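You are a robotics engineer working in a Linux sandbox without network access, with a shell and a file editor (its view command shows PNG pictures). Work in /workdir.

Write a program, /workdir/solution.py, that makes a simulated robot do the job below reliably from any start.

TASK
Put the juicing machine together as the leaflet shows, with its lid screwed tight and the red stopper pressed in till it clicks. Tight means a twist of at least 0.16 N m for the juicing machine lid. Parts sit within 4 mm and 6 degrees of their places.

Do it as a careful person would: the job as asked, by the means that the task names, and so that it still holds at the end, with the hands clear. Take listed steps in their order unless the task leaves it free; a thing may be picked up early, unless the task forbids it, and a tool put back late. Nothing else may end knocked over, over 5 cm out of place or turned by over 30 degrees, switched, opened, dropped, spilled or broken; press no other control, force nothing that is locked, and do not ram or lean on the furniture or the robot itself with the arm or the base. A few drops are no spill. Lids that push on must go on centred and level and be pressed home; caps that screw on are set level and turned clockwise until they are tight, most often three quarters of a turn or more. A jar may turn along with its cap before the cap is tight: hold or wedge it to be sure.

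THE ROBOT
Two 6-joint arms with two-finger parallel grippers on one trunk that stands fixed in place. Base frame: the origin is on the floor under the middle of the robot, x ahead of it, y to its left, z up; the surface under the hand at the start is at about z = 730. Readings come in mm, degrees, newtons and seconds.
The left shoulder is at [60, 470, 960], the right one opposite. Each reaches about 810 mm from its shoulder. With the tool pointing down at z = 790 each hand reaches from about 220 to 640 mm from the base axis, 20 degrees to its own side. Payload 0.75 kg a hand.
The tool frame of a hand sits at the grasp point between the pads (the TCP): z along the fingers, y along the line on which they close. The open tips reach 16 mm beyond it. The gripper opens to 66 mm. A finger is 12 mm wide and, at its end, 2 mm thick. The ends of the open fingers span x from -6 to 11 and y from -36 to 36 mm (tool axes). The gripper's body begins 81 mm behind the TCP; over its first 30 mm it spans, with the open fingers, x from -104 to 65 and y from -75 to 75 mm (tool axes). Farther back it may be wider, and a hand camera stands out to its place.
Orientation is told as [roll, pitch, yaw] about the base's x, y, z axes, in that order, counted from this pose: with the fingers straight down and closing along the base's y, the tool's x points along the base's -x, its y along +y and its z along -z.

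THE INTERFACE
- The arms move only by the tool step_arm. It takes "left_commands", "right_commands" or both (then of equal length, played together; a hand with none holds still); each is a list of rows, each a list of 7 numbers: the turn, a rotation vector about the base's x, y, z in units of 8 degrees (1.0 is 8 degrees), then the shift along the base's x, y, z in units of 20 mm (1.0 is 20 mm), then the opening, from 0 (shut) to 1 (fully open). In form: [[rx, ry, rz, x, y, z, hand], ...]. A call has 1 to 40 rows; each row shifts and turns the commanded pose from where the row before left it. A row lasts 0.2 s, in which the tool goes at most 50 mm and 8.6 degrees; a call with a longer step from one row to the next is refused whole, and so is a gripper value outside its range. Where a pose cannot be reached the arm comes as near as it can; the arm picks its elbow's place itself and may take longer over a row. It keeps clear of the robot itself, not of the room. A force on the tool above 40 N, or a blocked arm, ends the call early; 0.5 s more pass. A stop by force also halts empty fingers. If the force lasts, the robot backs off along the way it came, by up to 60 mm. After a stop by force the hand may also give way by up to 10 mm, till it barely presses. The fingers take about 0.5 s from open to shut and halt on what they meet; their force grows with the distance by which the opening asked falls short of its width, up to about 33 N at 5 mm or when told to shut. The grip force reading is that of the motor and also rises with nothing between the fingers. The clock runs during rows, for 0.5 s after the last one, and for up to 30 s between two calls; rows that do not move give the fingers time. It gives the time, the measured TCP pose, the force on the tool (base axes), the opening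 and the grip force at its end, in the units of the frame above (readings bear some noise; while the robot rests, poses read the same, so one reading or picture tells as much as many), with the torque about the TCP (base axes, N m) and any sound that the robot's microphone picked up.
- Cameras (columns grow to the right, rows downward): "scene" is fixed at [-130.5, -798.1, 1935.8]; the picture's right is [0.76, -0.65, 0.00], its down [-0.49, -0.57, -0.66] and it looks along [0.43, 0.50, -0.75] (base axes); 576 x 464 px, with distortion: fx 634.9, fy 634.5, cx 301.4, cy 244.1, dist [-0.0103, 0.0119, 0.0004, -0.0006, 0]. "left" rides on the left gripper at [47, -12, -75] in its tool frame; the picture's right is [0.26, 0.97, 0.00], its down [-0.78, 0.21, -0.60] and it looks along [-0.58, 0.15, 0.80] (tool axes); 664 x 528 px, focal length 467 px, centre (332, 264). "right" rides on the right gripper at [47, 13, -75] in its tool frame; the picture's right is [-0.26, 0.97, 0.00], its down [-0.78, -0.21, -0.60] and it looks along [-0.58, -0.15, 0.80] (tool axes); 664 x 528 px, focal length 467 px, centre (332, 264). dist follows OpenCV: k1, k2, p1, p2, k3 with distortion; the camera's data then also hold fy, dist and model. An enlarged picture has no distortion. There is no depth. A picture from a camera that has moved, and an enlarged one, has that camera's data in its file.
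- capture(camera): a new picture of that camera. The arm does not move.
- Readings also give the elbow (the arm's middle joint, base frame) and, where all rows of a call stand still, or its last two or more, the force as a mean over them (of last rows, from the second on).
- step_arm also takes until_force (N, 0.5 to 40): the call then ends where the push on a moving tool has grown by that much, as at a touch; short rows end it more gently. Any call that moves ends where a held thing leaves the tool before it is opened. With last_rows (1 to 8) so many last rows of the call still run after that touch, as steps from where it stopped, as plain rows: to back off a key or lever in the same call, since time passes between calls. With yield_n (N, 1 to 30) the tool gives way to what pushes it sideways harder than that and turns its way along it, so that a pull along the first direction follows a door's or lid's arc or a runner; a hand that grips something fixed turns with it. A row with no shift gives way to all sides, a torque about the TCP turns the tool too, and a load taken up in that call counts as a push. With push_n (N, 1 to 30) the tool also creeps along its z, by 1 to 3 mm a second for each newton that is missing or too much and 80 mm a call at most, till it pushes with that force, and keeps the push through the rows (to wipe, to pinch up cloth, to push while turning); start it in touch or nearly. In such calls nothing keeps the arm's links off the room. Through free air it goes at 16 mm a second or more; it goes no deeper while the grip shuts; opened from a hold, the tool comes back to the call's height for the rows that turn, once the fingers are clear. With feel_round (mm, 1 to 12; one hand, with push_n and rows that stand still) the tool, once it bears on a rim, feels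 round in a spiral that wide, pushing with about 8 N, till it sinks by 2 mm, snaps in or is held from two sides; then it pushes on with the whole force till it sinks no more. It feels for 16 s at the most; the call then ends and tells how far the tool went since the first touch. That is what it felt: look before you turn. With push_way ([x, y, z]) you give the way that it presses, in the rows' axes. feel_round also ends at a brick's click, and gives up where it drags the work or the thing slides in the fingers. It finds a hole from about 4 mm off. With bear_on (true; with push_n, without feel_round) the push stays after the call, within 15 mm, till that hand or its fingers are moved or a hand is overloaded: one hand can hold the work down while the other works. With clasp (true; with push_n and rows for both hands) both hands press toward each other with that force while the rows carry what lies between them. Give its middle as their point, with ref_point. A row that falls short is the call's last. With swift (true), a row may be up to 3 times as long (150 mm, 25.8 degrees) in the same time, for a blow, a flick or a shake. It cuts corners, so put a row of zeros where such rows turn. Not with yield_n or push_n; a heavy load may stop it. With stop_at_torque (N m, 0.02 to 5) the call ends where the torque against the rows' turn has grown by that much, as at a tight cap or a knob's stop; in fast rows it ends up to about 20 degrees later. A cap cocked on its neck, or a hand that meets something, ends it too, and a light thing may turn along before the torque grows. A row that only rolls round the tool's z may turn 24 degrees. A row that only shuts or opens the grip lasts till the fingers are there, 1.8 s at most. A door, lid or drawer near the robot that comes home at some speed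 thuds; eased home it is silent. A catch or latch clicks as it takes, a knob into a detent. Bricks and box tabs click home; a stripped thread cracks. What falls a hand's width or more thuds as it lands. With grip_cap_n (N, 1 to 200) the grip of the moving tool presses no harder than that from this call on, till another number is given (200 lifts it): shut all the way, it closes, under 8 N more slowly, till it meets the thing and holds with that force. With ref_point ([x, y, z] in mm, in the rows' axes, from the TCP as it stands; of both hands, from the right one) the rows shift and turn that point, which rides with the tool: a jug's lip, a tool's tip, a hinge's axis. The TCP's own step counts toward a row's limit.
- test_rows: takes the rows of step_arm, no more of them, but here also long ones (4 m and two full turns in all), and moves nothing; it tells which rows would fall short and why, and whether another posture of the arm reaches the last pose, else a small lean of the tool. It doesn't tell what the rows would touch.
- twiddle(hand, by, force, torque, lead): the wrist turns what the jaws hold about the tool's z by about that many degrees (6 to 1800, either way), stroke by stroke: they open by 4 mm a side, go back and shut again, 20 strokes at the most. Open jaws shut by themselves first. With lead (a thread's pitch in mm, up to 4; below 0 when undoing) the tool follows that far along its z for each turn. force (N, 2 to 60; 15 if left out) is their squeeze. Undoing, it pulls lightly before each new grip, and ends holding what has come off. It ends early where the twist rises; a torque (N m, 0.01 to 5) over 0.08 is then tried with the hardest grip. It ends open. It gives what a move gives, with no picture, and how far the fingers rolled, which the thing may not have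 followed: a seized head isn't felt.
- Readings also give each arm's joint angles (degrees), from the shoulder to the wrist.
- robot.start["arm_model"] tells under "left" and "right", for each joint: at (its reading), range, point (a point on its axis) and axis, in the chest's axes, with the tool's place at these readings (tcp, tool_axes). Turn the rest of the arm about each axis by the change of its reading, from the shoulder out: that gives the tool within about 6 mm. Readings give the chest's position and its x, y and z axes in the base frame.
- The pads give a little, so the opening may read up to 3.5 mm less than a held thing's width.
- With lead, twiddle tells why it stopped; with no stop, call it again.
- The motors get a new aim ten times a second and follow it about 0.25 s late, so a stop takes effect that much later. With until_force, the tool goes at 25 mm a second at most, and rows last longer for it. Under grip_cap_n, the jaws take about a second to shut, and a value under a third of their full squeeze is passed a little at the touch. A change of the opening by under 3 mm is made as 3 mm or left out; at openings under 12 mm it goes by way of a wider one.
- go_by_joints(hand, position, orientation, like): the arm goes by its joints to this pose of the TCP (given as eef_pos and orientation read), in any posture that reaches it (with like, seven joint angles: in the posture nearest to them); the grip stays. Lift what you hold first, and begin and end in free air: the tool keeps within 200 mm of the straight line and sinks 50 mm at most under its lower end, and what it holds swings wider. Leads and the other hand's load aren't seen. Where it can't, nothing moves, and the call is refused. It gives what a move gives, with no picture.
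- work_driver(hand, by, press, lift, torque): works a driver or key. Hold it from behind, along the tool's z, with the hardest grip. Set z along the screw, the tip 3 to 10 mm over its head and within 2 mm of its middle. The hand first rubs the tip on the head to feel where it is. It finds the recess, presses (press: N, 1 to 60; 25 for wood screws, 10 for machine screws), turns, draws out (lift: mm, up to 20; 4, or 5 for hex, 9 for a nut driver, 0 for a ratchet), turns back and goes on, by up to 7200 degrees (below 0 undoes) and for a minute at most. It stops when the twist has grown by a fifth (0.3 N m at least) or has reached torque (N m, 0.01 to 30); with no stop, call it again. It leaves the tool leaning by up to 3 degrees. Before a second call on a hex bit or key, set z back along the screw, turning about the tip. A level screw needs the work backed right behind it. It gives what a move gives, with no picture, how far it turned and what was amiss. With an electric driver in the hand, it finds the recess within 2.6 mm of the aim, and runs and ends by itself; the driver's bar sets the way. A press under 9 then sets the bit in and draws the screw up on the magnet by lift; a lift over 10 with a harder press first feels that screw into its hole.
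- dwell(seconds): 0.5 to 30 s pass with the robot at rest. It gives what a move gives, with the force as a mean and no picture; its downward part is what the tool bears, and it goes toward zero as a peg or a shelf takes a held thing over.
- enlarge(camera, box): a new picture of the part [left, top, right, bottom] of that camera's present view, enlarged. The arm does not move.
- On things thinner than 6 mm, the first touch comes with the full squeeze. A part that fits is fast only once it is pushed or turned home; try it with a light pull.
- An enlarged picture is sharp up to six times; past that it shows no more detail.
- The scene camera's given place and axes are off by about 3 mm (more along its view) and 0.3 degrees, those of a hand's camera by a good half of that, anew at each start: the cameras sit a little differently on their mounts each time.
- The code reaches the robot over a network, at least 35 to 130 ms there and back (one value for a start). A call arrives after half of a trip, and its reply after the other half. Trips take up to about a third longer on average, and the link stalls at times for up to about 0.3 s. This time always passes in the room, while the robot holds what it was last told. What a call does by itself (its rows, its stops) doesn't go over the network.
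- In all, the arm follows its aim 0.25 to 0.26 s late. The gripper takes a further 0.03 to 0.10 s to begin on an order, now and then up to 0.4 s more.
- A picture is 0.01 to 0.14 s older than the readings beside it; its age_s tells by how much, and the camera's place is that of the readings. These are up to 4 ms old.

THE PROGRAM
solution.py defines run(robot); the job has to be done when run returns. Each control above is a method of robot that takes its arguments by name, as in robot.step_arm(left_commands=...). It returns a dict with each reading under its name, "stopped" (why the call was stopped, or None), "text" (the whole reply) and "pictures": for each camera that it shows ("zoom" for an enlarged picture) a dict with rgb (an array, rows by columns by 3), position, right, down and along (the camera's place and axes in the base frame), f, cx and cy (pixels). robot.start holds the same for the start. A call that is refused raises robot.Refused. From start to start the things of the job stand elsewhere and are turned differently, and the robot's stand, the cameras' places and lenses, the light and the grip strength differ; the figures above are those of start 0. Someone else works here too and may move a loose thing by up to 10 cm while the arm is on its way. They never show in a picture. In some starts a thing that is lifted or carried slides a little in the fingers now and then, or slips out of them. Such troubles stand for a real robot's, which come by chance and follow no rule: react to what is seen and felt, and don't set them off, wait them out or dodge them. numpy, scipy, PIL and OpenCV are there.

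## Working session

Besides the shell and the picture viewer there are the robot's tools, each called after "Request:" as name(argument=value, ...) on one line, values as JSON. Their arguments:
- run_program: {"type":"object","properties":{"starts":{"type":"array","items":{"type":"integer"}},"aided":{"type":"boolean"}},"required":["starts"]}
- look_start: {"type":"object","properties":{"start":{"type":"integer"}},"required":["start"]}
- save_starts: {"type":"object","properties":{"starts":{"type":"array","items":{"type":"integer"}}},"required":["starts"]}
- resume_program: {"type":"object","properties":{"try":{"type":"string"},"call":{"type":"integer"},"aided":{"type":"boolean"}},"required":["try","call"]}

Start 0 reads:
time: 0.0
left_eef_pos: [283.9, 51.1, 1040.8]
left_orientation: [0.9, 0.4, -0.2]
left_force: [-0.4, 1.2, -0.3]
left_ft_torque: [0.02, 0.01, 0.01]
left_finger_gap: 66.0
left_grasp_force: 0.0
left_joint angles: [61.9, 24.8, 0.0, 58.8, 0.0, 97.3, 61.6]
left_elbow: [145.2, 311.2, 1207.0]
right_eef_pos: [370.9, -244.3, 1035.7]
right_orientation: [-0.4, 0.8, 0.2]
right_force: [0.7, -0.2, -0.1]
right_ft_torque: [-0.02, -0.05, 0.01]
right_finger_gap: 66.0
right_grasp_force: 0.0
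right_joint angles: [35.9, 5.5, 0.0, 87.9, 0.2, 87.5, 35.7]
right_elbow: [131.3, -419.1, 1253.0]
chest position: [-0.1, 0.0, 959.9]
chest axes: [[1.0, 0.0, 0.0], [0.0, 1.0, 0.0], [0.0, 0.0, 1.0]]
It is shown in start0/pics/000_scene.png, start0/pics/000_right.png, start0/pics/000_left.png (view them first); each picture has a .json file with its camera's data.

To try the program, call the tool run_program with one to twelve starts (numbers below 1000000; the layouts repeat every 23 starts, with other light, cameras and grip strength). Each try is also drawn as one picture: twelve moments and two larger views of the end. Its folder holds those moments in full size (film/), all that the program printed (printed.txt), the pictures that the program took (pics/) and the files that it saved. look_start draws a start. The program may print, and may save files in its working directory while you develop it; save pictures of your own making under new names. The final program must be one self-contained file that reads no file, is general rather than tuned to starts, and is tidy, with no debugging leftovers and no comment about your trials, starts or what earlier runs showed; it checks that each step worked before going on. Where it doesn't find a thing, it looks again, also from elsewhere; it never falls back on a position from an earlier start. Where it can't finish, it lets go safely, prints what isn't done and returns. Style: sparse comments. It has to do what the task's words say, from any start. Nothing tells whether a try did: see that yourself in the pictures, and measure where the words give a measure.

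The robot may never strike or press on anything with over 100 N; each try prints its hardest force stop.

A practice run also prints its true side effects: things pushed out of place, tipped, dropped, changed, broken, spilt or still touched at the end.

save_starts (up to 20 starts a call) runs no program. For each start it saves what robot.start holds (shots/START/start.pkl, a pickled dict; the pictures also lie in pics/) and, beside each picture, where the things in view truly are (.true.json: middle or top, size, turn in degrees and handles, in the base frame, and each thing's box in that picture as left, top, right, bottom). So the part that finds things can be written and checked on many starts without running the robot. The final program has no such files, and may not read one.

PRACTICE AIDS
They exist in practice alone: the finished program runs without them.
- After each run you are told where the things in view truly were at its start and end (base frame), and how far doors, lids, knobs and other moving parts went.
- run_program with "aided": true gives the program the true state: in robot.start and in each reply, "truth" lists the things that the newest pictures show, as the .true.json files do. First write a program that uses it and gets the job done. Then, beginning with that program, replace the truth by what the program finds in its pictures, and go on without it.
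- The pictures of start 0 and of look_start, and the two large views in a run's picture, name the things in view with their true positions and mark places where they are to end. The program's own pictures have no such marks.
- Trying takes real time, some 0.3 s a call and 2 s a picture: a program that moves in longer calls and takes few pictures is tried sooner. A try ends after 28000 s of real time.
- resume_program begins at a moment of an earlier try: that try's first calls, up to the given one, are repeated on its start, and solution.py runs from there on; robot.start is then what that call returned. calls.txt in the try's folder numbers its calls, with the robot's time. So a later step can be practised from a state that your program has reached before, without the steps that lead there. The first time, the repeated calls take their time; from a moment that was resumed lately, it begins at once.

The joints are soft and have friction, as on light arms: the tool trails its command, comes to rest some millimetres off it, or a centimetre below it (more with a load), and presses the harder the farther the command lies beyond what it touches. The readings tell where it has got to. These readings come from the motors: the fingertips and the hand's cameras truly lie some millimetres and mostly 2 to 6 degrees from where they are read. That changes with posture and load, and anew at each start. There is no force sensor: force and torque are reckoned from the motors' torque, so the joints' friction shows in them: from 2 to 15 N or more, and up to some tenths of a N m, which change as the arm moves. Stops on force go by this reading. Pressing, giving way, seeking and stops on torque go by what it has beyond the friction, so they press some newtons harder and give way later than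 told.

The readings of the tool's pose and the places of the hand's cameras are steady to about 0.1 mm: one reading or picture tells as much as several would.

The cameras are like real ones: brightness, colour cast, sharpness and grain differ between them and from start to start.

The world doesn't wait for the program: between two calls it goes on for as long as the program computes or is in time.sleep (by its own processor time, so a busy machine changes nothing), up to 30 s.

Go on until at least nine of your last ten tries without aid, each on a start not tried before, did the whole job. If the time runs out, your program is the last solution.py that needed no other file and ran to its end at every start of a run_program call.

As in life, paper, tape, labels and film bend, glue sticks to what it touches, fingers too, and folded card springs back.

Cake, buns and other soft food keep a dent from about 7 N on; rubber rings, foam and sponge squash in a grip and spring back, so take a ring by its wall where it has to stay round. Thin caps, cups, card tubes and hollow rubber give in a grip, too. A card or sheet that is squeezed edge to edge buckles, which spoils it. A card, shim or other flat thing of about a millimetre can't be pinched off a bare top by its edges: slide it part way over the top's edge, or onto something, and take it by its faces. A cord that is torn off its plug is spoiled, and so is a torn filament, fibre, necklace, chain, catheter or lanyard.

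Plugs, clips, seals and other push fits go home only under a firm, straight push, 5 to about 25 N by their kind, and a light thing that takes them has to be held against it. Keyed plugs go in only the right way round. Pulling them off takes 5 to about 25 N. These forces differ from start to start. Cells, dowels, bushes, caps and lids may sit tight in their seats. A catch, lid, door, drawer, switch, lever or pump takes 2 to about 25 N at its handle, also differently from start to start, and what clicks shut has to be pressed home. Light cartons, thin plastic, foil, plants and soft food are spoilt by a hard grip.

```bash
cd /workdir; ls -laR . | head -50; cat start0/pics/*.json; nproc; free -g; python3 -c "import cv2, scipy, numpy, sys; print(cv2.__version__, scipy.__version__, numpy.__version__, sys.version)"
```

```text
.:
total 16
drwxr-xr-x  4 agent agent 4096 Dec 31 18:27 .
drwxr-xr-x 22 root  root  4096 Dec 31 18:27 ..
drwxr-xr-x  2 agent agent 4096 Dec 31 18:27 pics
drwxr-xr-x  3 agent agent 4096 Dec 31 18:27 start0

./pics:
total 8
drwxr-xr-x 2 agent agent 4096 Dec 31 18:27 .
drwxr-xr-x 4 agent agent 4096 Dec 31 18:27 ..

./start0:
total 12
drwxr-xr-x 3 agent agent 4096 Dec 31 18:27 .
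drwxr-xr-x 4 agent agent 4096 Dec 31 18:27 ..
drwxr-xr-x 2 agent agent 4096 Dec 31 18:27 pics

./start0/pics:
total 1328
drwxr-xr-x 2 agent agent   4096 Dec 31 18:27 .
drwxr-xr-x 3 agent agent   4096 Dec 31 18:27 ..
-rw-r--r-- 1 agent agent    194 Jan  1  1970 000_left.json
-rw-r--r-- 1 agent agent 421590 Jan  1  1970 000_left.png
-rw-r--r-- 1 agent agent    196 Jan  1  1970 000_right.json
-rw-r--r-- 1 agent agent 461042 Jan  1  1970 000_right.png
-rw-r--r-- 1 agent agent    275 Jan  1  1970 000_scene.json
-rw-r--r-- 1 agent agent 451975 Jan  1  1970 000_scene.png
{"position": [237.1, 37.1, 1116.4], "right": [-0.2526, 0.9675, 0.0154], "down": [0.7807, 0.1944, 0.5939], "along": [0.5716, 0.162, -0.8043], "f": 467.0, "cx": 332.0, "cy": 264.0, "age_s": 0.023}{"position": [325.2, -231.2, 1111.7], "right": [0.252, 0.9677, -0.0108], "down": [0.7849, -0.1979, 0.5871], "along": [0.566, -0.1564, -0.8095], "f": 467.0, "cx": 332.0, "cy": 264.0, "age_s": 0.04}{"position": [-130.5, -798.1, 1935.8], "right": [0.7602, -0.6497, 0.0], "down": [-0.4864, -0.5691, -0.663], "along": [0.4307, 0.504, -0.7486], "f": 634.9, "cx": 301.4, "cy": 244.1, "fy": 634.5, "dist": [-0.0103, 0.0119, 0.0004, -0.0006, 0], "model": "radial", "age_s": 0.082}2
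               total        used        free      shared  buff/cache   available
Mem:               3           0           3           0           0           3
Swap:              0           0           0
4.12.0 1.16.1 2.3.5 3.13.15 (main, Aug  5 2026, 12:25:43) [GCC 15.3.0]
```

View /workdir/start0/pics/000_scene.png

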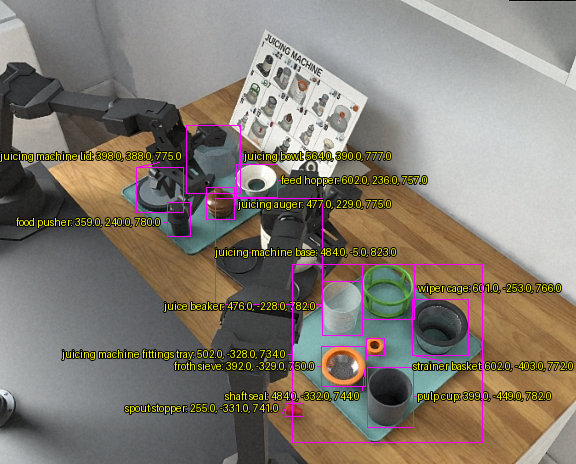

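View /workdir/start0/pics/000_right.png

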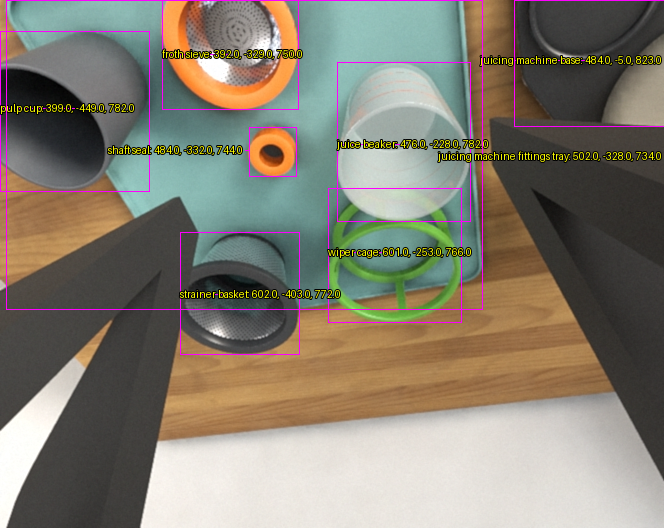

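View /workdir/start0/pics/000_left.png

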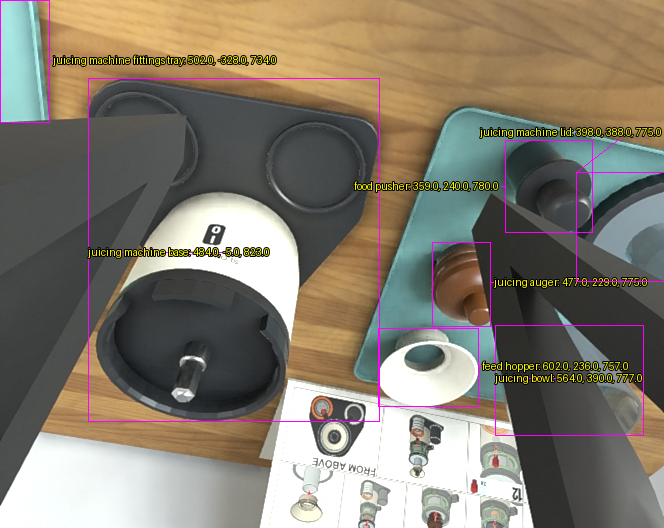

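Request:
save_starts(starts=[0,1,2,3,4,5,6,7,8,9,10,11,12,13,14,15,16,17,18,19])

```text
shots/0: start.pkl, pics/000_scene.true.json, pics/000_right.true.json, pics/000_left.true.json
shots/1: start.pkl, pics/000_scene.true.json, pics/000_right.true.json, pics/000_left.true.json
shots/2: start.pkl, pics/000_scene.true.json, pics/000_right.true.json, pics/000_left.true.json
shots/3: start.pkl, pics/000_scene.true.json, pics/000_right.true.json, pics/000_left.true.json
shots/4: start.pkl, pics/000_scene.true.json, pics/000_right.true.json, pics/000_left.true.json
shots/5: start.pkl, pics/000_scene.true.json, pics/000_right.true.json, pics/000_left.true.json
shots/6: start.pkl, pics/000_scene.true.json, pics/000_right.true.json, pics/000_left.true.json
shots/7: start.pkl, pics/000_scene.true.json, pics/000_right.true.json, pics/000_left.true.json
shots/8: start.pkl, pics/000_scene.true.json, pics/000_right.true.json, pics/000_left.true.json
shots/9: start.pkl, pics/000_scene.true.json, pics/000_right.true.json, pics/000_left.true.json
shots/10: start.pkl, pics/000_scene.true.json, pics/000_right.true.json, pics/000_left.true.json
shots/11: start.pkl, pics/000_scene.true.json, pics/000_right.true.json, pics/000_left.true.json
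shots/12: start.pkl, pics/000_scene.true.json, pics/000_right.true.json, pics/000_left.true.json
shots/13: start.pkl, pics/000_scene.true.json, pics/000_right.true.json, pics/000_left.true.json
shots/14: start.pkl, pics/000_scene.true.json, pics/000_right.true.json, pics/000_left.true.json
shots/15: start.pkl, pics/000_scene.true.json, pics/000_right.true.json, pics/000_left.true.json
shots/16: start.pkl, pics/000_scene.true.json, pics/000_right.true.json, pics/000_left.true.json
shots/17: start.pkl, pics/000_scene.true.json, pics/000_right.true.json, pics/000_left.true.json
shots/18: start.pkl, pics/000_scene.true.json, pics/000_right.true.json, pics/000_left.true.json
shots/19: start.pkl, pics/000_scene.true.json, pics/000_right.true.json, pics/000_left.true.json
```

Request:
save_starts(starts=[20,21,22])

```text
shots/20: start.pkl, pics/000_scene.true.json, pics/000_right.true.json, pics/000_left.true.json
shots/21: start.pkl, pics/000_scene.true.json, pics/000_right.true.json, pics/000_left.true.json
shots/22: start.pkl, pics/000_scene.true.json, pics/000_right.true.json, pics/000_left.true.json
```

```bash
cd /workdir; python3 -c "
import json,pickle
print(json.dumps(json.load(open('shots/0/pics/000_scene.true.json')),indent=None))
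s=pickle.load(open('shots/0/start.pkl','rb'))
for k,v in s.items():
    if k=='pictures':
        for c,p in v.items(): print(c,{a:(b if a!='rgb' else b.shape) for a,b in p.items()})
    else: print(k,v)
"; ls shots/0/pics
python3 -c "
from PIL import Image
ims=[Image.open(f'shots/{i}/pics/000_scene.png') for i in range(23)]
print([i.size for i in ims])
for k in range(2):
    W=Image.new('RGB',(576*3,464*4))
    for j,im in enumerate(ims[k*12:k*12+12]):
        W.paste(im,((j%3)*576,(j//3)*464))
    W.save(f'/tmp/sc{k}.png')
"
```

```text
{"time_s": 0.0, "things": [{"name": "juicing machine base", "centre": [484.0, -5.0, 823.0], "size": [244.0, 231.0, 186.0], "yaw": -84.0, "tilt": 0, "foot_top_z": [730.0, 916.0], "box": [215, 198, 322, 304]}, {"name": "pulp cup", "centre": [399.0, -449.0, 782.0], "size": [86.0, 86.0, 95.0], "yaw": 63.0, "tilt": 0, "foot_top_z": [735.0, 830.0], "box": [367, 367, 413, 427]}, {"name": "juice beaker", "centre": [476.0, -228.0, 782.0], "size": [86.0, 86.0, 95.0], "yaw": -90.0, "tilt": 0, "foot_top_z": [735.0, 830.0], "box": [322, 281, 362, 335]}, {"name": "froth sieve", "centre": [392.0, -329.0, 750.0], "size": [92.0, 92.0, 31.0], "yaw": -90.0, "tilt": 0, "foot_top_z": [735.0, 766.0], "box": [321, 346, 365, 386]}, {"name": "juicing bowl", "centre": [564.0, 390.0, 777.0], "size": [149.0, 168.0, 85.0], "yaw": -87.0, "tilt": 0, "foot_top_z": [735.0, 820.0], "box": [186, 125, 240, 193]}, {"name": "shaft seal", "centre": [484.0, -332.0, 744.0], "size": [38.0, 38.0, 19.0], "yaw": -49.0, "tilt": 0, "foot_top_z": [735.0, 754.0], "box": [366, 338, 384, 355]}, {"name": "wiper cage", "centre": [601.0, -253.0, 766.0], "size": [116.0, 116.0, 62.0], "yaw": -90.0, "tilt": 0, "foot_top_z": [735.0, 797.0], "box": [362, 264, 414, 319]}, {"name": "strainer basket",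 "centre": [602.0, -403.0, 772.0], "size": [119.0, 119.0, 74.0], "yaw": -90.0, "tilt": 0, "foot_top_z": [735.0, 809.0], "box": [412, 299, 468, 355]}, {"name": "juicing auger", "centre": [477.0, 229.0, 775.0], "size": [76.0, 76.0, 80.0], "yaw": -87.0, "tilt": 0, "foot_top_z": [735.0, 815.0], "box": [206, 187, 234, 219]}, {"name": "feed hopper", "centre": [602.0, 236.0, 757.0], "size": [110.0, 110.0, 44.0], "yaw": -87.0, "tilt": 0, "foot_top_z": [735.0, 779.0], "box": [236, 164, 277, 197]}, {"name": "food pusher", "centre": [359.0, 240.0, 780.0], "size": [56.0, 56.0, 90.0], "yaw": 98.0, "tilt": 0, "foot_top_z": [735.0, 825.0], "box": [167, 202, 190, 236]}, {"name": "juicing machine lid", "centre": [398.0, 388.0, 775.0], "size": [141.0, 141.0, 81.0], "yaw": -87.0, "tilt": 0, "foot_top_z": [735.0, 816.0], "box": [136, 167, 183, 212]}, {"name": "spout stopper", "centre": [255.0, -331.0, 741.0], "size": [22.0, 22.0, 32.0], "yaw": -58.0, "tilt": 90, "foot_top_z": [730.0, 752.0], "box": [285, 403, 303, 416]}, {"name": "juicing machine fittings tray", "centre": [502.0, -328.0, 734.0], "size": [320.0, 350.0, 9.0], "yaw": -90.0, "tilt": 0, "foot_top_z": [730.0, 739.0], "box": [292, 264, 482, 442]}]}
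stopped None
text time: 0.0
left_eef_pos: [283.9, 51.1, 1040.8]
left_orientation: [0.9, 0.4, -0.2]
left_force: [-0.4, 1.2, -0.3]
left_ft_torque: [0.02, 0.01, 0.01]
left_finger_gap: 66.0
left_grasp_force: 0.0
left_joint angles: [61.9, 24.8, 0.0, 58.8, 0.0, 97.3, 61.6]
left_elbow: [145.2, 311.2, 1207.0]
right_eef_pos: [370.9, -244.3, 1035.7]
right_orientation: [-0.4, 0.8, 0.2]
right_force: [0.7, -0.2, -0.1]
right_ft_torque: [-0.02, -0.05, 0.01]
right_finger_gap: 66.0
right_grasp_force: 0.0
right_joint angles: [35.9, 5.5, 0.0, 87.9, 0.2, 87.5, 35.7]
right_elbow: [131.3, -419.1, 1253.0]
chest position: [-0.1, 0.0, 959.9]
chest axes: [[1.0, 0.0, 0.0], [0.0, 1.0, 0.0], [0.0, 0.0, 1.0]]
time 0.0
left_eef_pos [283.9, 51.1, 1040.8]
left_orientation [0.9, 0.4, -0.2]
left_force [-0.4, 1.2, -0.3]
left_ft_torque [0.02, 0.01, 0.01]
left_finger_gap 66.0
left_grasp_force 0.0
left_joint angles [61.9, 24.8, 0.0, 58.8, 0.0, 97.3, 61.6]
left_elbow [145.2, 311.2, 1207.0]
right_eef_pos [370.9, -244.3, 1035.7]
right_orientation [-0.4, 0.8, 0.2]
right_force [0.7, -0.2, -0.1]
right_ft_torque [-0.02, -0.05, 0.01]
right_finger_gap 66.0
right_grasp_force 0.0
right_joint angles [35.9, 5.5, 0.0, 87.9, 0.2, 87.5, 35.7]
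right_elbow [131.3, -419.1, 1253.0]
chest position [-0.1, 0.0, 959.9]
chest axes [[1.0, 0.0, 0.0], [0.0, 1.0, 0.0], [0.0, 0.0, 1.0]]
scene {'position': array([-130.5, -798.1, 1935.8]), 'right': array([ 0.7602, -0.6497,  0.    ]), 'down': array([-0.4864, -0.5691, -0.663 ]), 'along': array([ 0.4307,  0.504 , -0.7486]), 'f': 634.9, 'cx': 301.4, 'cy': 244.1, 'fy': 634.5, 'dist': array([-0.0103,  0.0119,  0.0004, -0.0006,  0.    ]), 'model': 'radial', 'age_s': 0.082, 'rgb': (464, 576, 3)}
right {'position': array([ 325.2, -231.2, 1111.7]), 'right': array([ 0.252 ,  0.9677, -0.0108]), 'down': array([ 0.7849, -0.1979,  0.5871]), 'along': array([ 0.566 , -0.1564, -0.8095]), 'f': 467.0, 'cx': 332.0, 'cy': 264.0, 'age_s': 0.04, 'rgb': (528, 664, 3)}
left {'position': array([ 237.1,   37.1, 1116.4]), 'right': array([-0.2526,  0.9675,  0.0154]), 'down': array([0.7807, 0.1944, 0.5939]), 'along': array([ 0.5716,  0.162 , -0.8043]), 'f': 467.0, 'cx': 332.0, 'cy': 264.0, 'age_s': 0.023, 'rgb': (528, 664, 3)}
arm_model {'left': {'at': [61.89, 24.82, 0.0, 58.83, -0.03, 97.31, 61.61], 'range': [[-175.0, 175.0], [-104.0, 70.0], [0.0, 0.0], [2.0, 178.0], [-175.0, 175.0], [-105.0, 126.0], [-175.0, 175.0]], 'point': [[60.0, 470.0, -48.0], [60.0, 470.0, 0.0], [60.0, 470.0, 0.0], [144.8, 311.3, 247.3], [238.5, 135.9, 269.4], [285.3, 48.3, 280.5], [284.5, 49.8, 175.8]], 'axis': [[0.0, 0.0, -1.0], [0.882, 0.4712, 0.0], [0.0, 0.0, 0.0], [0.882, 0.4712, 0.0], [-0.4683, 0.8766, -0.1106], [0.882, 0.4712, 0.0005], [0.0075, -0.015, 0.9999]], 'slides': [False, False, False, False, False, False, False], 'tcp': [283.9, 51.3, 80.8], 'tool_axes': [[-1.0, 0.0039, 0.0067], [0.004, 0.9999, 0.015], [-0.0067, 0.015, -0.9999]]}, 'right': {'at': [35.9, 5.46, 0.0, 87.92, 0.17, 87.51, 35.65], 'range': [[-175.0, 175.0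], [-104.0, 70.0], [0.0, 0.0], [2.0, 178.0], [-175.0, 175.0], [-105.0, 126.0], [-175.0, 175.0]], 'point': [[60.0, -470.0, -48.1], [60.0, -470.0, 0.0], [60.0, -470.0, 0.0], [131.1, -418.5, 293.0], [292.9, -301.4, 281.2], [373.7, -242.9, 275.3], [372.2, -243.6, 170.6]], 'axis': [[0.0, 0.0, 1.0], [-0.5864, 0.8101, 0.0], [0.0, 0.0, 0.0], [-0.5864, 0.8101, 0.0], [0.8086, 0.5853, -0.0589], [-0.5862, 0.8102, 0.003], [-0.0143, -0.0067, -0.9999]], 'slides': [False, False, False, False, False, False, False], 'tcp': [370.9, -244.3, 75.6], 'tool_axes': [[-0.9999, -0.0033, 0.0136], [-0.0034, 1.0, -0.0067], [-0.0135, -0.0067, -0.9999]]}}
000_left.json
000_left.png
000_left.true.json
000_right.json
000_right.png
000_right.true.json
000_scene.json
000_scene.png
000_scene.true.json
[(576, 464), (576, 464), (576, 464), (576, 464), (576, 464), (576, 464), (576, 464), (576, 464), (576, 464), (576, 464), (576, 464), (576, 464), (576, 464), (576, 464), (576, 464), (576, 464), (576, 464), (576, 464), (576, 464), (576, 464), (576, 464), (576, 464), (576, 464)]
```

View /tmp/sc0.png

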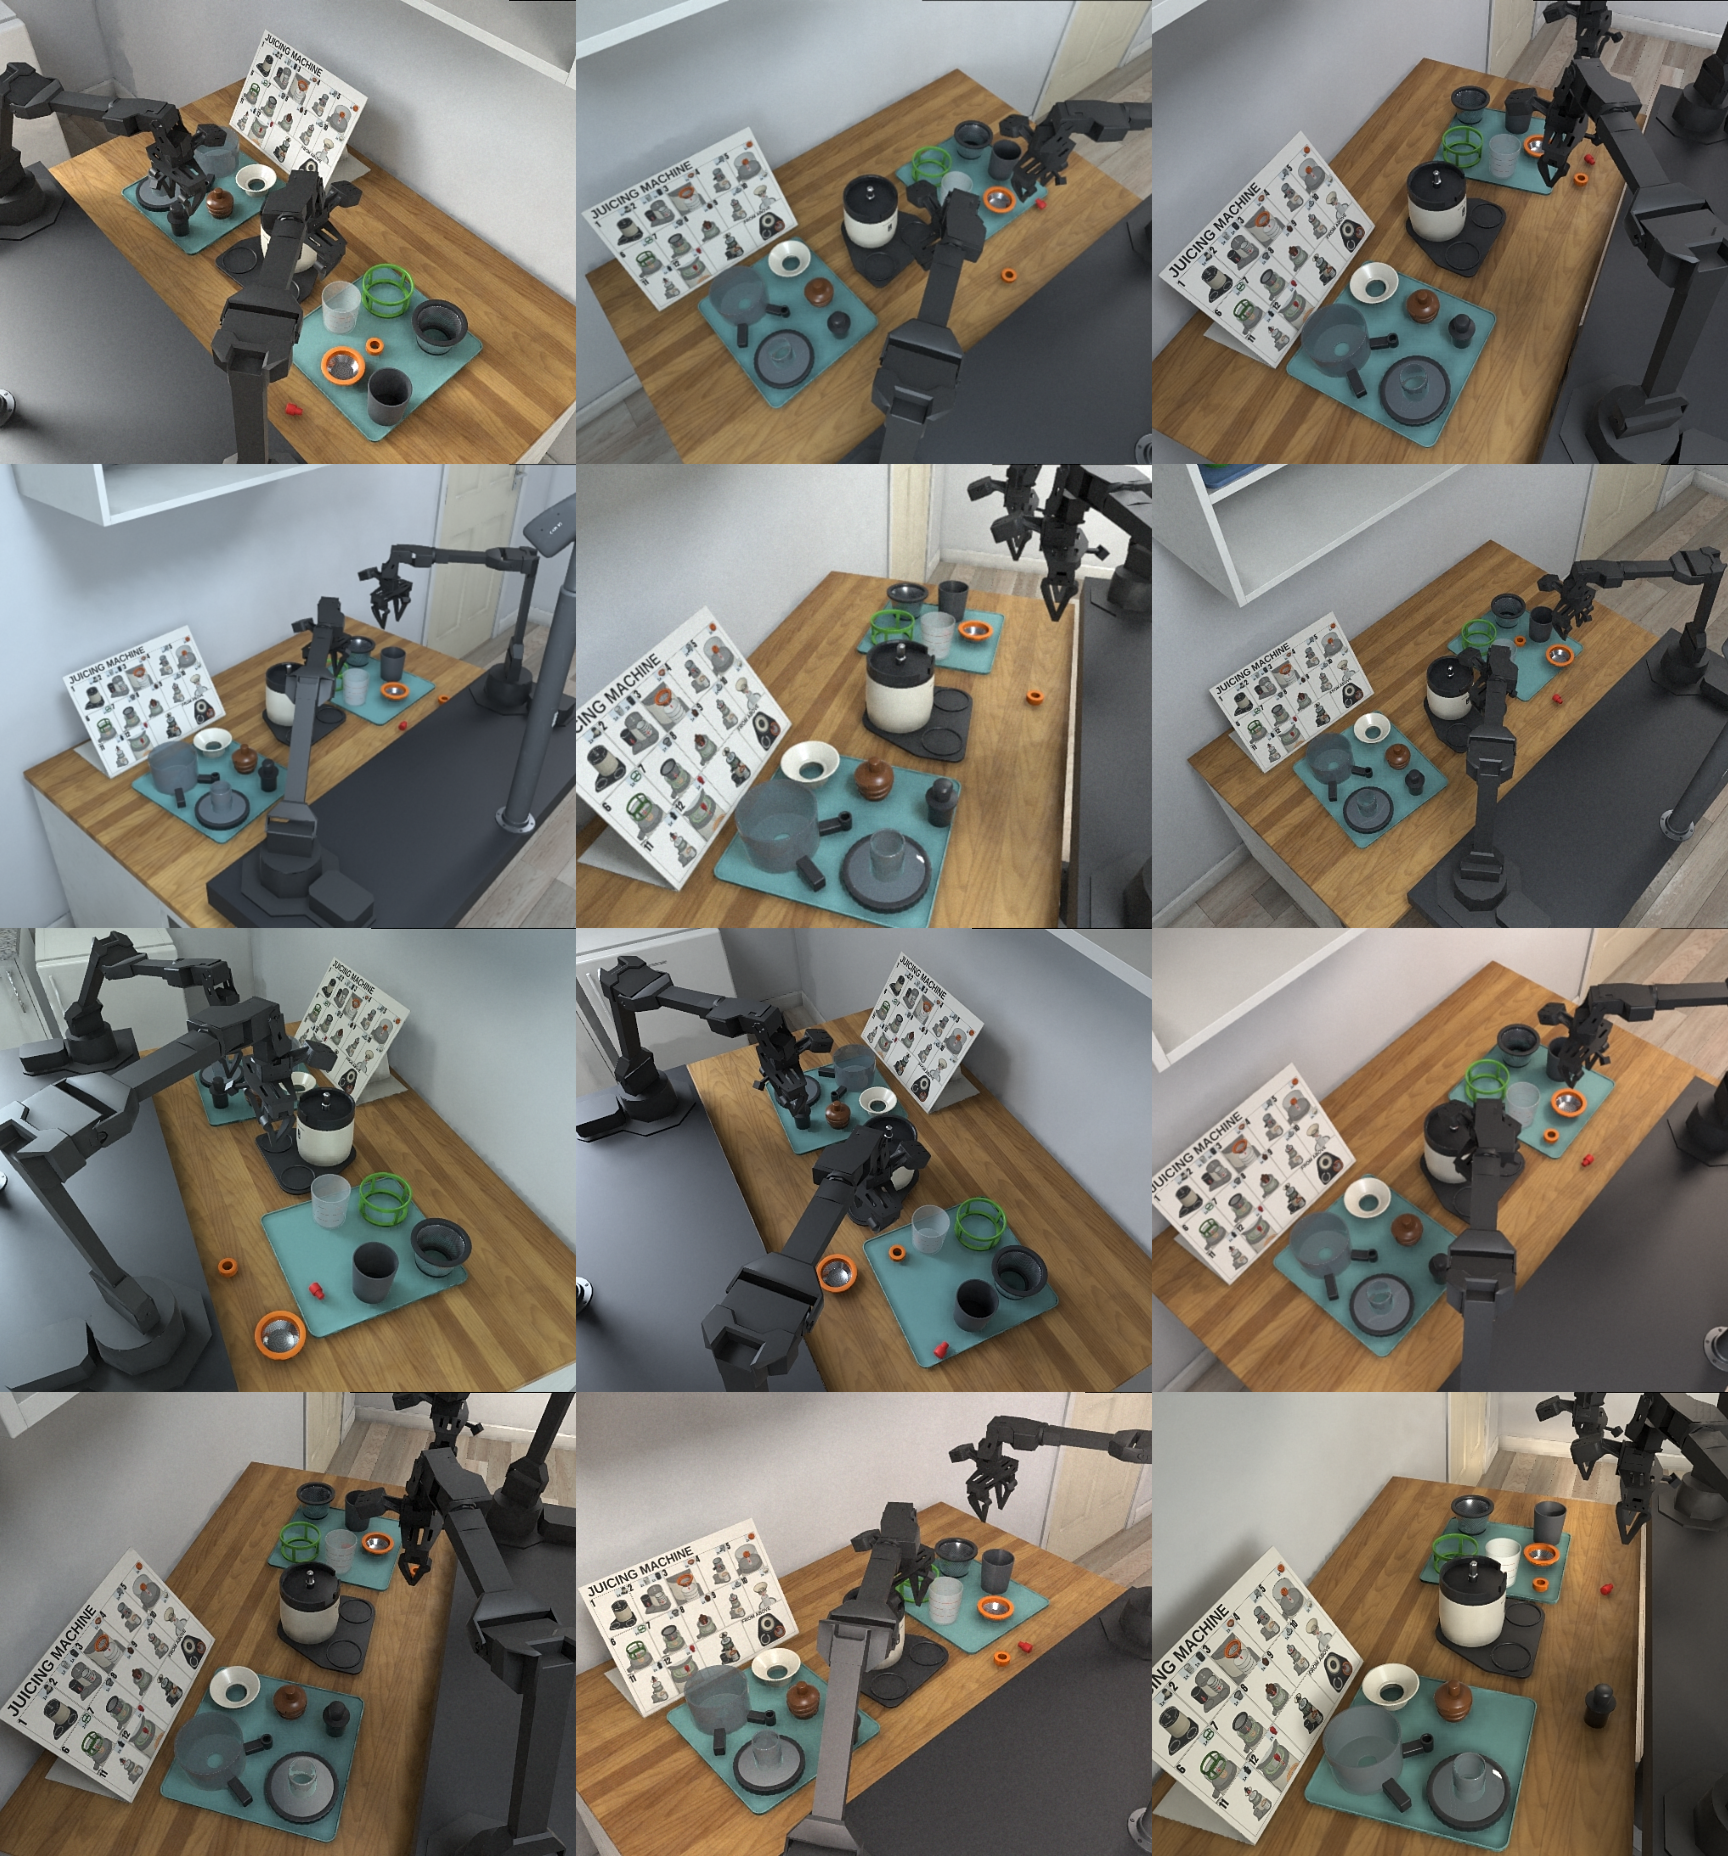

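```bash
cd /workdir; python3 -c "
import json,pickle,glob
from collections import defaultdict
D=defaultdict(dict)
for i in range(23):
    for f in glob.glob(f'shots/{i}/pics/*.true.json'):
        for t in json.load(open(f))['things']:
            D[t['name']][i]=t
for n,d in D.items():
    print(n, set((tuple(t['size']),t['tilt']) for t in d.values()), set(k for t in d.values() for k in t))
    print('   ',' | '.join('%d:%d,%d,%d y%d'%(i,*t['centre'],t['yaw']) for i,t in d.items()))
for i in range(23):
    s=pickle.load(open(f'shots/{i}/start.pkl','rb'))
    print(i,s['scene']['position'],s['scene']['f'],s['left_eef_pos'],s['right_eef_pos'],s['arm_model']['left']['point'][1],s['chest position'],s['left']['f'],s['right']['f'], s['left']['rgb'].shape)
"
cat > solution.py <<'E'
import numpy as np
def run(robot):
    s=robot.start
    r=robot.enlarge(camera='scene',box=[0,115,230,320])
    print(r['text'])
    for b in ([0,150,110,260],[70,130,180,240],[130,120,240,230],[20,210,130,320],[100,190,210,300]):
        r=robot.enlarge(camera='scene',box=b)
    print(r.keys(), r['pictures'].keys())
E
```

```text
juicing machine base {((244.0, 231.0, 186.0), 0)} {'box', 'centre', 'yaw', 'tilt', 'name', 'foot_top_z', 'size'}
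    0:484,-5,823 y-84 | 1:575,52,823 y-84 | 2:553,98,823 y-92 | 3:529,-62,823 y-88 | 4:500,47,823 y-85 | 5:503,58,823 y-90 | 6:521,-64,823 y-88 | 7:507,45,823 y-88 | 8:486,-56,823 y-87 | 9:460,-39,823 y-88 | 10:474,-50,823 y-83 | 11:508,33,823 y-90 | 12:523,51,823 y-88 | 13:509,-58,823 y-87 | 14:522,4,823 y-94 | 15:535,-50,823 y-84 | 16:498,96,823 y-94 | 17:494,-60,823 y-93 | 18:534,56,823 y-89 | 19:451,10,823 y-90 | 20:450,-9,823 y-89 | 21:493,0,823 y-93 | 22:557,-46,823 y-87
pulp cup {((86.0, 86.0, 95.0), 0)} {'centre', 'yaw', 'tilt', 'name', 'foot_top_z', 'size'}
    0:399,-449,782 y63 | 1:532,-383,782 y-91 | 2:538,-353,782 y-82 | 3:470,-465,782 y-90 | 4:523,-427,782 y-90 | 5:520,-365,782 y-90 | 6:481,-474,782 y-90 | 7:518,-380,782 y-94 | 8:492,-472,782 y-87 | 9:478,-476,782 y-92 | 10:489,-471,782 y-92 | 11:435,-379,782 y-100 | 12:543,-376,782 y-87 | 13:480,-497,782 y-88 | 14:419,-436,782 y9 | 15:520,-486,782 y-95 | 16:520,-315,782 y-90 | 17:453,-485,782 y-110 | 18:541,-413,782 y-88 | 19:484,-428,782 y-89 | 20:477,-439,782 y-88 | 21:490,-418,782 y-89 | 22:509,-425,782 y-141
juice beaker {((86.0, 86.0, 95.0), 0)} {'centre', 'yaw', 'tilt', 'name', 'foot_top_z', 'size'}
    0:476,-228,782 y-90 | 1:534,-183,782 y-91 | 2:511,-155,782 y-82 | 3:470,-265,782 y-90 | 4:522,-227,782 y-90 | 5:520,-165,782 y-90 | 6:480,-274,782 y-90 | 7:531,-181,782 y-94 | 8:480,-272,782 y-87 | 9:483,-276,782 y-92 | 10:494,-271,782 y-92 | 11:520,-165,782 y-90 | 12:531,-176,782 y-87 | 13:475,-297,782 y-88 | 14:470,-215,782 y-90 | 15:538,-287,782 y-95 | 16:520,-115,782 y-90 | 17:470,-265,782 y-90 | 18:535,-213,782 y-88 | 19:479,-229,782 y-89 | 20:470,-239,782 y-88 | 21:486,-218,782 y-89 | 22:520,-265,782 y-90
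froth sieve {((92.0, 92.0, 31.0), 0)} {'centre', 'yaw', 'tilt', 'name', 'foot_top_z', 'size'}
    0:392,-329,750 y-90 | 1:448,-282,750 y-91 | 2:440,-265,750 y-82 | 3:385,-365,750 y-90 | 4:437,-327,750 y-90 | 5:401,-317,750 y-71 | 6:276,-512,745 y80 | 7:300,-164,745 y-30 | 8:401,-377,750 y-87 | 9:396,-374,750 y-92 | 10:407,-369,750 y-92 | 11:435,-265,750 y-90 | 12:452,-281,750 y-87 | 13:393,-400,750 y-88 | 14:385,-315,750 y-90 | 15:417,-345,750 y-73 | 16:435,-215,750 y-90 | 17:385,-365,750 y-90 | 18:453,-316,750 y-88 | 19:397,-331,750 y-89 | 20:389,-342,750 y-88 | 21:262,-196,745 y-132 | 22:253,-323,745 y101
juicing bowl {((149.0, 168.0, 85.0), 0)} {'box', 'centre', 'yaw', 'tilt', 'name', 'foot_top_z', 'size'}
    0:564,390,777 y-87 | 1:614,450,777 y-87 | 2:607,502,777 y-92 | 3:562,375,777 y-86 | 4:613,438,777 y-89 | 5:618,463,777 y-96 | 6:567,355,777 y-93 | 7:614,420,777 y-94 | 8:569,331,777 y-90 | 9:558,369,777 y-88 | 10:569,330,777 y-90 | 11:619,430,777 y-90 | 12:614,450,777 y-93 | 13:570,327,777 y-95 | 14:569,380,777 y-90 | 15:604,330,777 y-90 | 16:615,504,777 y-87 | 17:569,330,777 y-90 | 18:608,465,777 y-89 | 19:569,381,777 y-90 | 20:564,376,777 y-88 | 21:569,380,777 y-90 | 22:619,331,777 y-90
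shaft seal {((38.0, 38.0, 19.0), 0)} {'box', 'centre', 'yaw', 'tilt', 'name', 'foot_top_z', 'size'}
    0:484,-332,744 y-49 | 1:267,-129,740 y99 | 2:297,-203,740 y-174 | 3:252,-454,740 y-86 | 4:260,-98,740 y-55 | 5:544,-287,744 y-76 | 6:228,-327,740 y-78 | 7:448,-180,744 y92 | 8:379,-268,744 y-87 | 9:271,-305,740 y-28 | 10:286,-245,740 y23 | 11:420,-155,744 y-90 | 12:271,-120,740 y-14 | 13:253,-307,740 y3 | 14:266,-210,740 y-93 | 15:542,-370,744 y82 | 16:324,-214,740 y109 | 17:370,-255,744 y-90 | 18:290,-153,740 y-43 | 19:264,-311,740 y-36 | 20:264,-459,740 y168 | 21:484,-305,744 y76 | 22:426,-293,744 y-39
wiper cage {((116.0, 116.0, 62.0), 0)} {'centre', 'yaw', 'tilt', 'name', 'foot_top_z', 'size'}
    0:601,-253,766 y-90 | 1:659,-209,766 y-91 | 2:638,-163,766 y-82 | 3:595,-290,766 y-90 | 4:647,-251,766 y-90 | 5:645,-190,766 y-90 | 6:605,-298,766 y-90 | 7:654,-214,766 y-94 | 8:606,-290,766 y-87 | 9:608,-305,766 y-92 | 10:619,-299,766 y-92 | 11:645,-190,766 y-90 | 12:657,-194,766 y-87 | 13:601,-319,766 y-88 | 14:595,-240,766 y-90 | 15:660,-323,766 y-95 | 16:645,-140,766 y-90 | 17:595,-290,766 y-90 | 18:661,-235,766 y-88 | 19:605,-251,766 y-89 | 20:596,-260,766 y-88 | 21:612,-241,766 y-89 | 22:645,-290,766 y-90
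strainer basket {((119.0, 119.0, 74.0), 0)} {'centre', 'yaw', 'tilt', 'name', 'foot_top_z', 'size'}
    0:602,-403,772 y-90 | 1:652,-373,772 y-3 | 2:689,-335,772 y-69 | 3:618,-467,772 y33 | 4:647,-401,772 y-90 | 5:645,-340,772 y-90 | 6:633,-469,772 y145 | 7:645,-363,772 y-94 | 8:615,-439,772 y-87 | 9:617,-498,772 y20 | 10:615,-449,772 y-92 | 11:647,-380,772 y-28 | 12:666,-344,772 y-87 | 13:605,-469,772 y-88 | 14:552,-430,772 y-90 | 15:647,-472,772 y-95 | 16:645,-290,772 y-90 | 17:595,-440,772 y-90 | 18:665,-385,772 y-88 | 19:608,-400,772 y-89 | 20:601,-410,772 y-88 | 21:640,-410,772 y-164 | 22:645,-440,772 y-90
juicing auger {((76.0, 76.0, 80.0), 0)} {'box', 'centre', 'yaw', 'tilt', 'name', 'foot_top_z', 'size'}
    0:477,229,775 y-87 | 1:526,290,775 y-87 | 2:505,350,775 y-92 | 3:477,213,775 y-86 | 4:520,280,775 y-89 | 5:506,318,775 y-96 | 6:463,205,775 y-93 | 7:507,272,775 y-94 | 8:473,175,775 y-90 | 9:468,210,775 y-88 | 10:476,195,775 y-166 | 11:523,275,775 y-90 | 12:510,299,775 y-93 | 13:461,181,775 y-95 | 14:473,225,775 y-90 | 15:507,175,775 y-90 | 16:528,365,775 y-179 | 17:473,175,775 y-90 | 18:514,309,775 y-89 | 19:424,253,775 y-101 | 20:473,218,775 y-88 | 21:473,225,775 y-90 | 22:523,175,775 y-90
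feed hopper {((110.0, 110.0, 44.0), 0)} {'box', 'centre', 'yaw', 'tilt', 'name', 'foot_top_z', 'size'}
    0:602,236,757 y-87 | 1:651,296,757 y-87 | 2:630,346,757 y-92 | 3:602,222,757 y-86 | 4:645,283,757 y-89 | 5:631,305,757 y-96 | 6:588,198,757 y-93 | 7:632,263,757 y-94 | 8:598,175,757 y-90 | 9:593,215,757 y-88 | 10:598,175,757 y-90 | 11:648,275,757 y-90 | 12:635,293,757 y-93 | 13:585,170,757 y-95 | 14:598,225,757 y-90 | 15:632,175,757 y-90 | 16:651,350,757 y-87 | 17:598,175,757 y-90 | 18:639,310,757 y-89 | 19:598,225,757 y-90 | 20:598,222,757 y-88 | 21:598,225,757 y-90 | 22:648,175,757 y-90
food pusher {((56.0, 56.0, 90.0), 0)} {'box', 'centre', 'yaw', 'tilt', 'name', 'foot_top_z', 'size'}
    0:359,240,780 y98 | 1:422,304,780 y-87 | 2:403,374,780 y-92 | 3:373,225,780 y-86 | 4:391,307,780 y-123 | 5:406,349,780 y-96 | 6:361,230,780 y-93 | 7:414,312,780 y-11 | 8:349,202,780 y-119 | 9:364,226,780 y-88 | 10:351,179,780 y-78 | 11:257,220,775 y-54 | 12:408,324,780 y-93 | 13:360,210,780 y-95 | 14:378,263,780 y124 | 15:404,196,780 y-90 | 16:422,360,780 y-87 | 17:346,198,780 y91 | 18:416,349,780 y-161 | 19:247,243,775 y29 | 20:389,216,780 y0 | 21:370,245,780 y-90 | 22:431,195,780 y89
juicing machine lid {((141.0, 141.0, 81.0), 0)} {'box', 'centre', 'yaw', 'tilt', 'name', 'foot_top_z', 'size'}
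    0:398,388,775 y-87 | 1:448,449,775 y-87 | 2:441,516,775 y-92 | 3:396,370,775 y-86 | 4:446,441,775 y-89 | 5:454,488,775 y-96 | 6:402,371,775 y-93 | 7:449,439,775 y-94 | 8:403,338,775 y-90 | 9:392,370,775 y-88 | 10:403,338,775 y-90 | 11:453,438,775 y-90 | 12:448,465,775 y-93 | 13:405,349,775 y-95 | 14:403,388,775 y-90 | 15:438,339,775 y-90 | 16:448,504,775 y-87 | 17:403,338,775 y-90 | 18:442,471,775 y-89 | 19:403,388,775 y-90 | 20:398,379,775 y-88 | 21:403,388,775 y-90 | 22:453,338,775 y-90
spout stopper {((22.0, 22.0, 32.0), 90), ((22.0, 22.0, 32.0), 102), ((22.0, 22.0, 32.0), 105)} {'centre', 'yaw', 'tilt', 'name', 'foot_top_z', 'size'}
    0:255,-331,741 y-58 | 1:371,-379,744 y179 | 2:293,-292,741 y140 | 3:269,-251,741 y-76 | 4:512,-313,746 y-86 | 5:302,-183,741 y169 | 6:376,-449,746 y-78 | 7:423,-415,746 y22 | 8:267,-266,741 y88 | 9:479,-347,746 y-13 | 10:276,-322,741 y6 | 11:260,-190,741 y-121 | 12:413,-193,746 y136 | 13:495,-382,746 y48 | 14:340,-393,746 y-50 | 15:259,-383,741 y104 | 16:448,-143,746 y-103 | 17:313,-252,744 y176 | 18:449,-392,746 y-129 | 19:373,-411,746 y-173 | 20:360,-481,746 y-96 | 21:415,-441,746 y-31 | 22:286,-441,741 y-172
juicing machine fittings tray {((320.0, 350.0, 9.0), 0)} {'box', 'centre', 'yaw', 'tilt', 'name', 'foot_top_z', 'size'}
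    0:502,-328,734 y-90 | 1:558,-283,734 y-91 | 2:549,-250,734 y-82 | 3:495,-365,734 y-90 | 4:547,-327,734 y-90 | 5:545,-265,734 y-90 | 6:505,-374,734 y-90 | 7:550,-282,734 y-94 | 8:511,-371,734 y-87 | 10:517,-372,734 y-92 | 11:545,-265,734 y-90 | 12:562,-275,734 y-87 | 13:503,-397,734 y-88 | 14:495,-315,734 y-90 | 15:554,-389,734 y-95 | 16:545,-215,734 y-90 | 17:495,-365,734 y-90 | 18:563,-313,734 y-88 | 19:507,-328,734 y-89 | 20:499,-338,734 y-88 | 21:513,-318,734 y-89
juicing machine parts tray {((320.0, 350.0, 9.0), 0)} {'box', 'centre', 'yaw', 'tilt', 'name', 'foot_top_z', 'size'}
    1:543,381,734 y-87 | 3:493,304,734 y-86 | 5:538,405,734 y-96 | 6:490,293,734 y-93 | 7:535,360,734 y-94 | 8:495,265,734 y-90 | 10:495,265,734 y-90 | 12:537,388,734 y-93 | 13:490,269,734 y-95 | 14:495,315,734 y-90 | 15:530,265,734 y-90 | 17:495,265,734 y-90 | 20:492,309,734 y-88 | 21:495,315,734 y-90 | 22:545,265,734 y-90Traceback (most recent call last):
  File "<string>", line 14, in <module>
    print(i,s['scene']['position'],s['scene']['f'],s['left_eef_pos'],s['right_eef_pos'],s['arm_model']['left']['point'][1],s['chest position'],s['left']['f'],s['right']['f'], s['left']['rgb'].shape)
            ~^^^^^^^^^
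KeyError: 'scene'
```

Request:
run_program(starts=[1])

```text
start 1: the program ran to its end; ended at 1 s after 6 calls; force stops 0; side effects: none; picture: runs/003_start1/film.png
truly, at the start (base frame, mm): juicing machine base middle [575.0, 52.0, 823.0], turned -84.0 degrees; pulp cup middle [532.0, -383.0, 782.0], turned -91.0 degrees; juice beaker middle [534.0, -183.0, 782.0], turned -91.0 degrees; froth sieve middle [448.0, -282.0, 750.0], turned -91.0 degrees; juicing bowl middle [614.0, 450.0, 777.0], turned -87.0 degrees; shaft seal middle [267.0, -129.0, 740.0], turned 99.0 degrees; wiper cage middle [659.0, -209.0, 766.0], turned -91.0 degrees; strainer basket middle [652.0, -373.0, 772.0], turned -3.0 degrees; juicing auger middle [526.0, 290.0, 775.0], turned -87.0 degrees; feed hopper middle [651.0, 296.0, 757.0], turned -87.0 degrees; food pusher middle [422.0, 304.0, 780.0], turned -87.0 degrees; juicing machine lid middle [448.0, 449.0, 775.0], turned -87.0 degrees; spout stopper middle [371.0, -379.0, 744.0], turned 179.0 degrees; juicing machine fittings tray middle [558.0, -283.0, 734.0], turned -91.0 degrees; juicing machine parts tray middle [543.0, 381.0, 734.0], turned -87.0 degrees
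truly, at the end (base frame, mm): juicing machine base middle [575.0, 52.0, 823.0], turned -84.0 degrees; pulp cup middle [532.0, -383.0, 782.0], turned -91.0 degrees; juice beaker middle [534.0, -183.0, 782.0], turned -91.0 degrees; froth sieve middle [448.0, -282.0, 750.0], turned -91.0 degrees; juicing bowl middle [614.0, 450.0, 777.0], turned -87.0 degrees; shaft seal middle [267.0, -129.0, 740.0], turned 99.0 degrees; wiper cage middle [659.0, -209.0, 766.0], turned -91.0 degrees; strainer basket middle [652.0, -373.0, 772.0], turned -3.0 degrees; juicing auger middle [526.0, 290.0, 775.0], turned -87.0 degrees; feed hopper middle [651.0, 296.0, 757.0], turned -87.0 degrees; food pusher middle [422.0, 304.0, 780.0], turned -87.0 degrees; juicing machine lid middle [448.0, 449.0, 775.0], turned -87.0 degrees; spout stopper middle [371.0, -379.0, 744.0], turned 179.0 degrees; juicing machine fittings tray middle [558.0, -283.0, 734.0], turned -91.0 degrees; juicing machine parts tray middle [543.0, 381.0, 734.0], turned -87.0 degrees
2.24 times; it has an f, cx and cy of its own
dict_keys(['stopped', 'text', '4.18 times; it has an f, cx and cy of its own', 'pictures']) dict_keys(['zoom'])
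```

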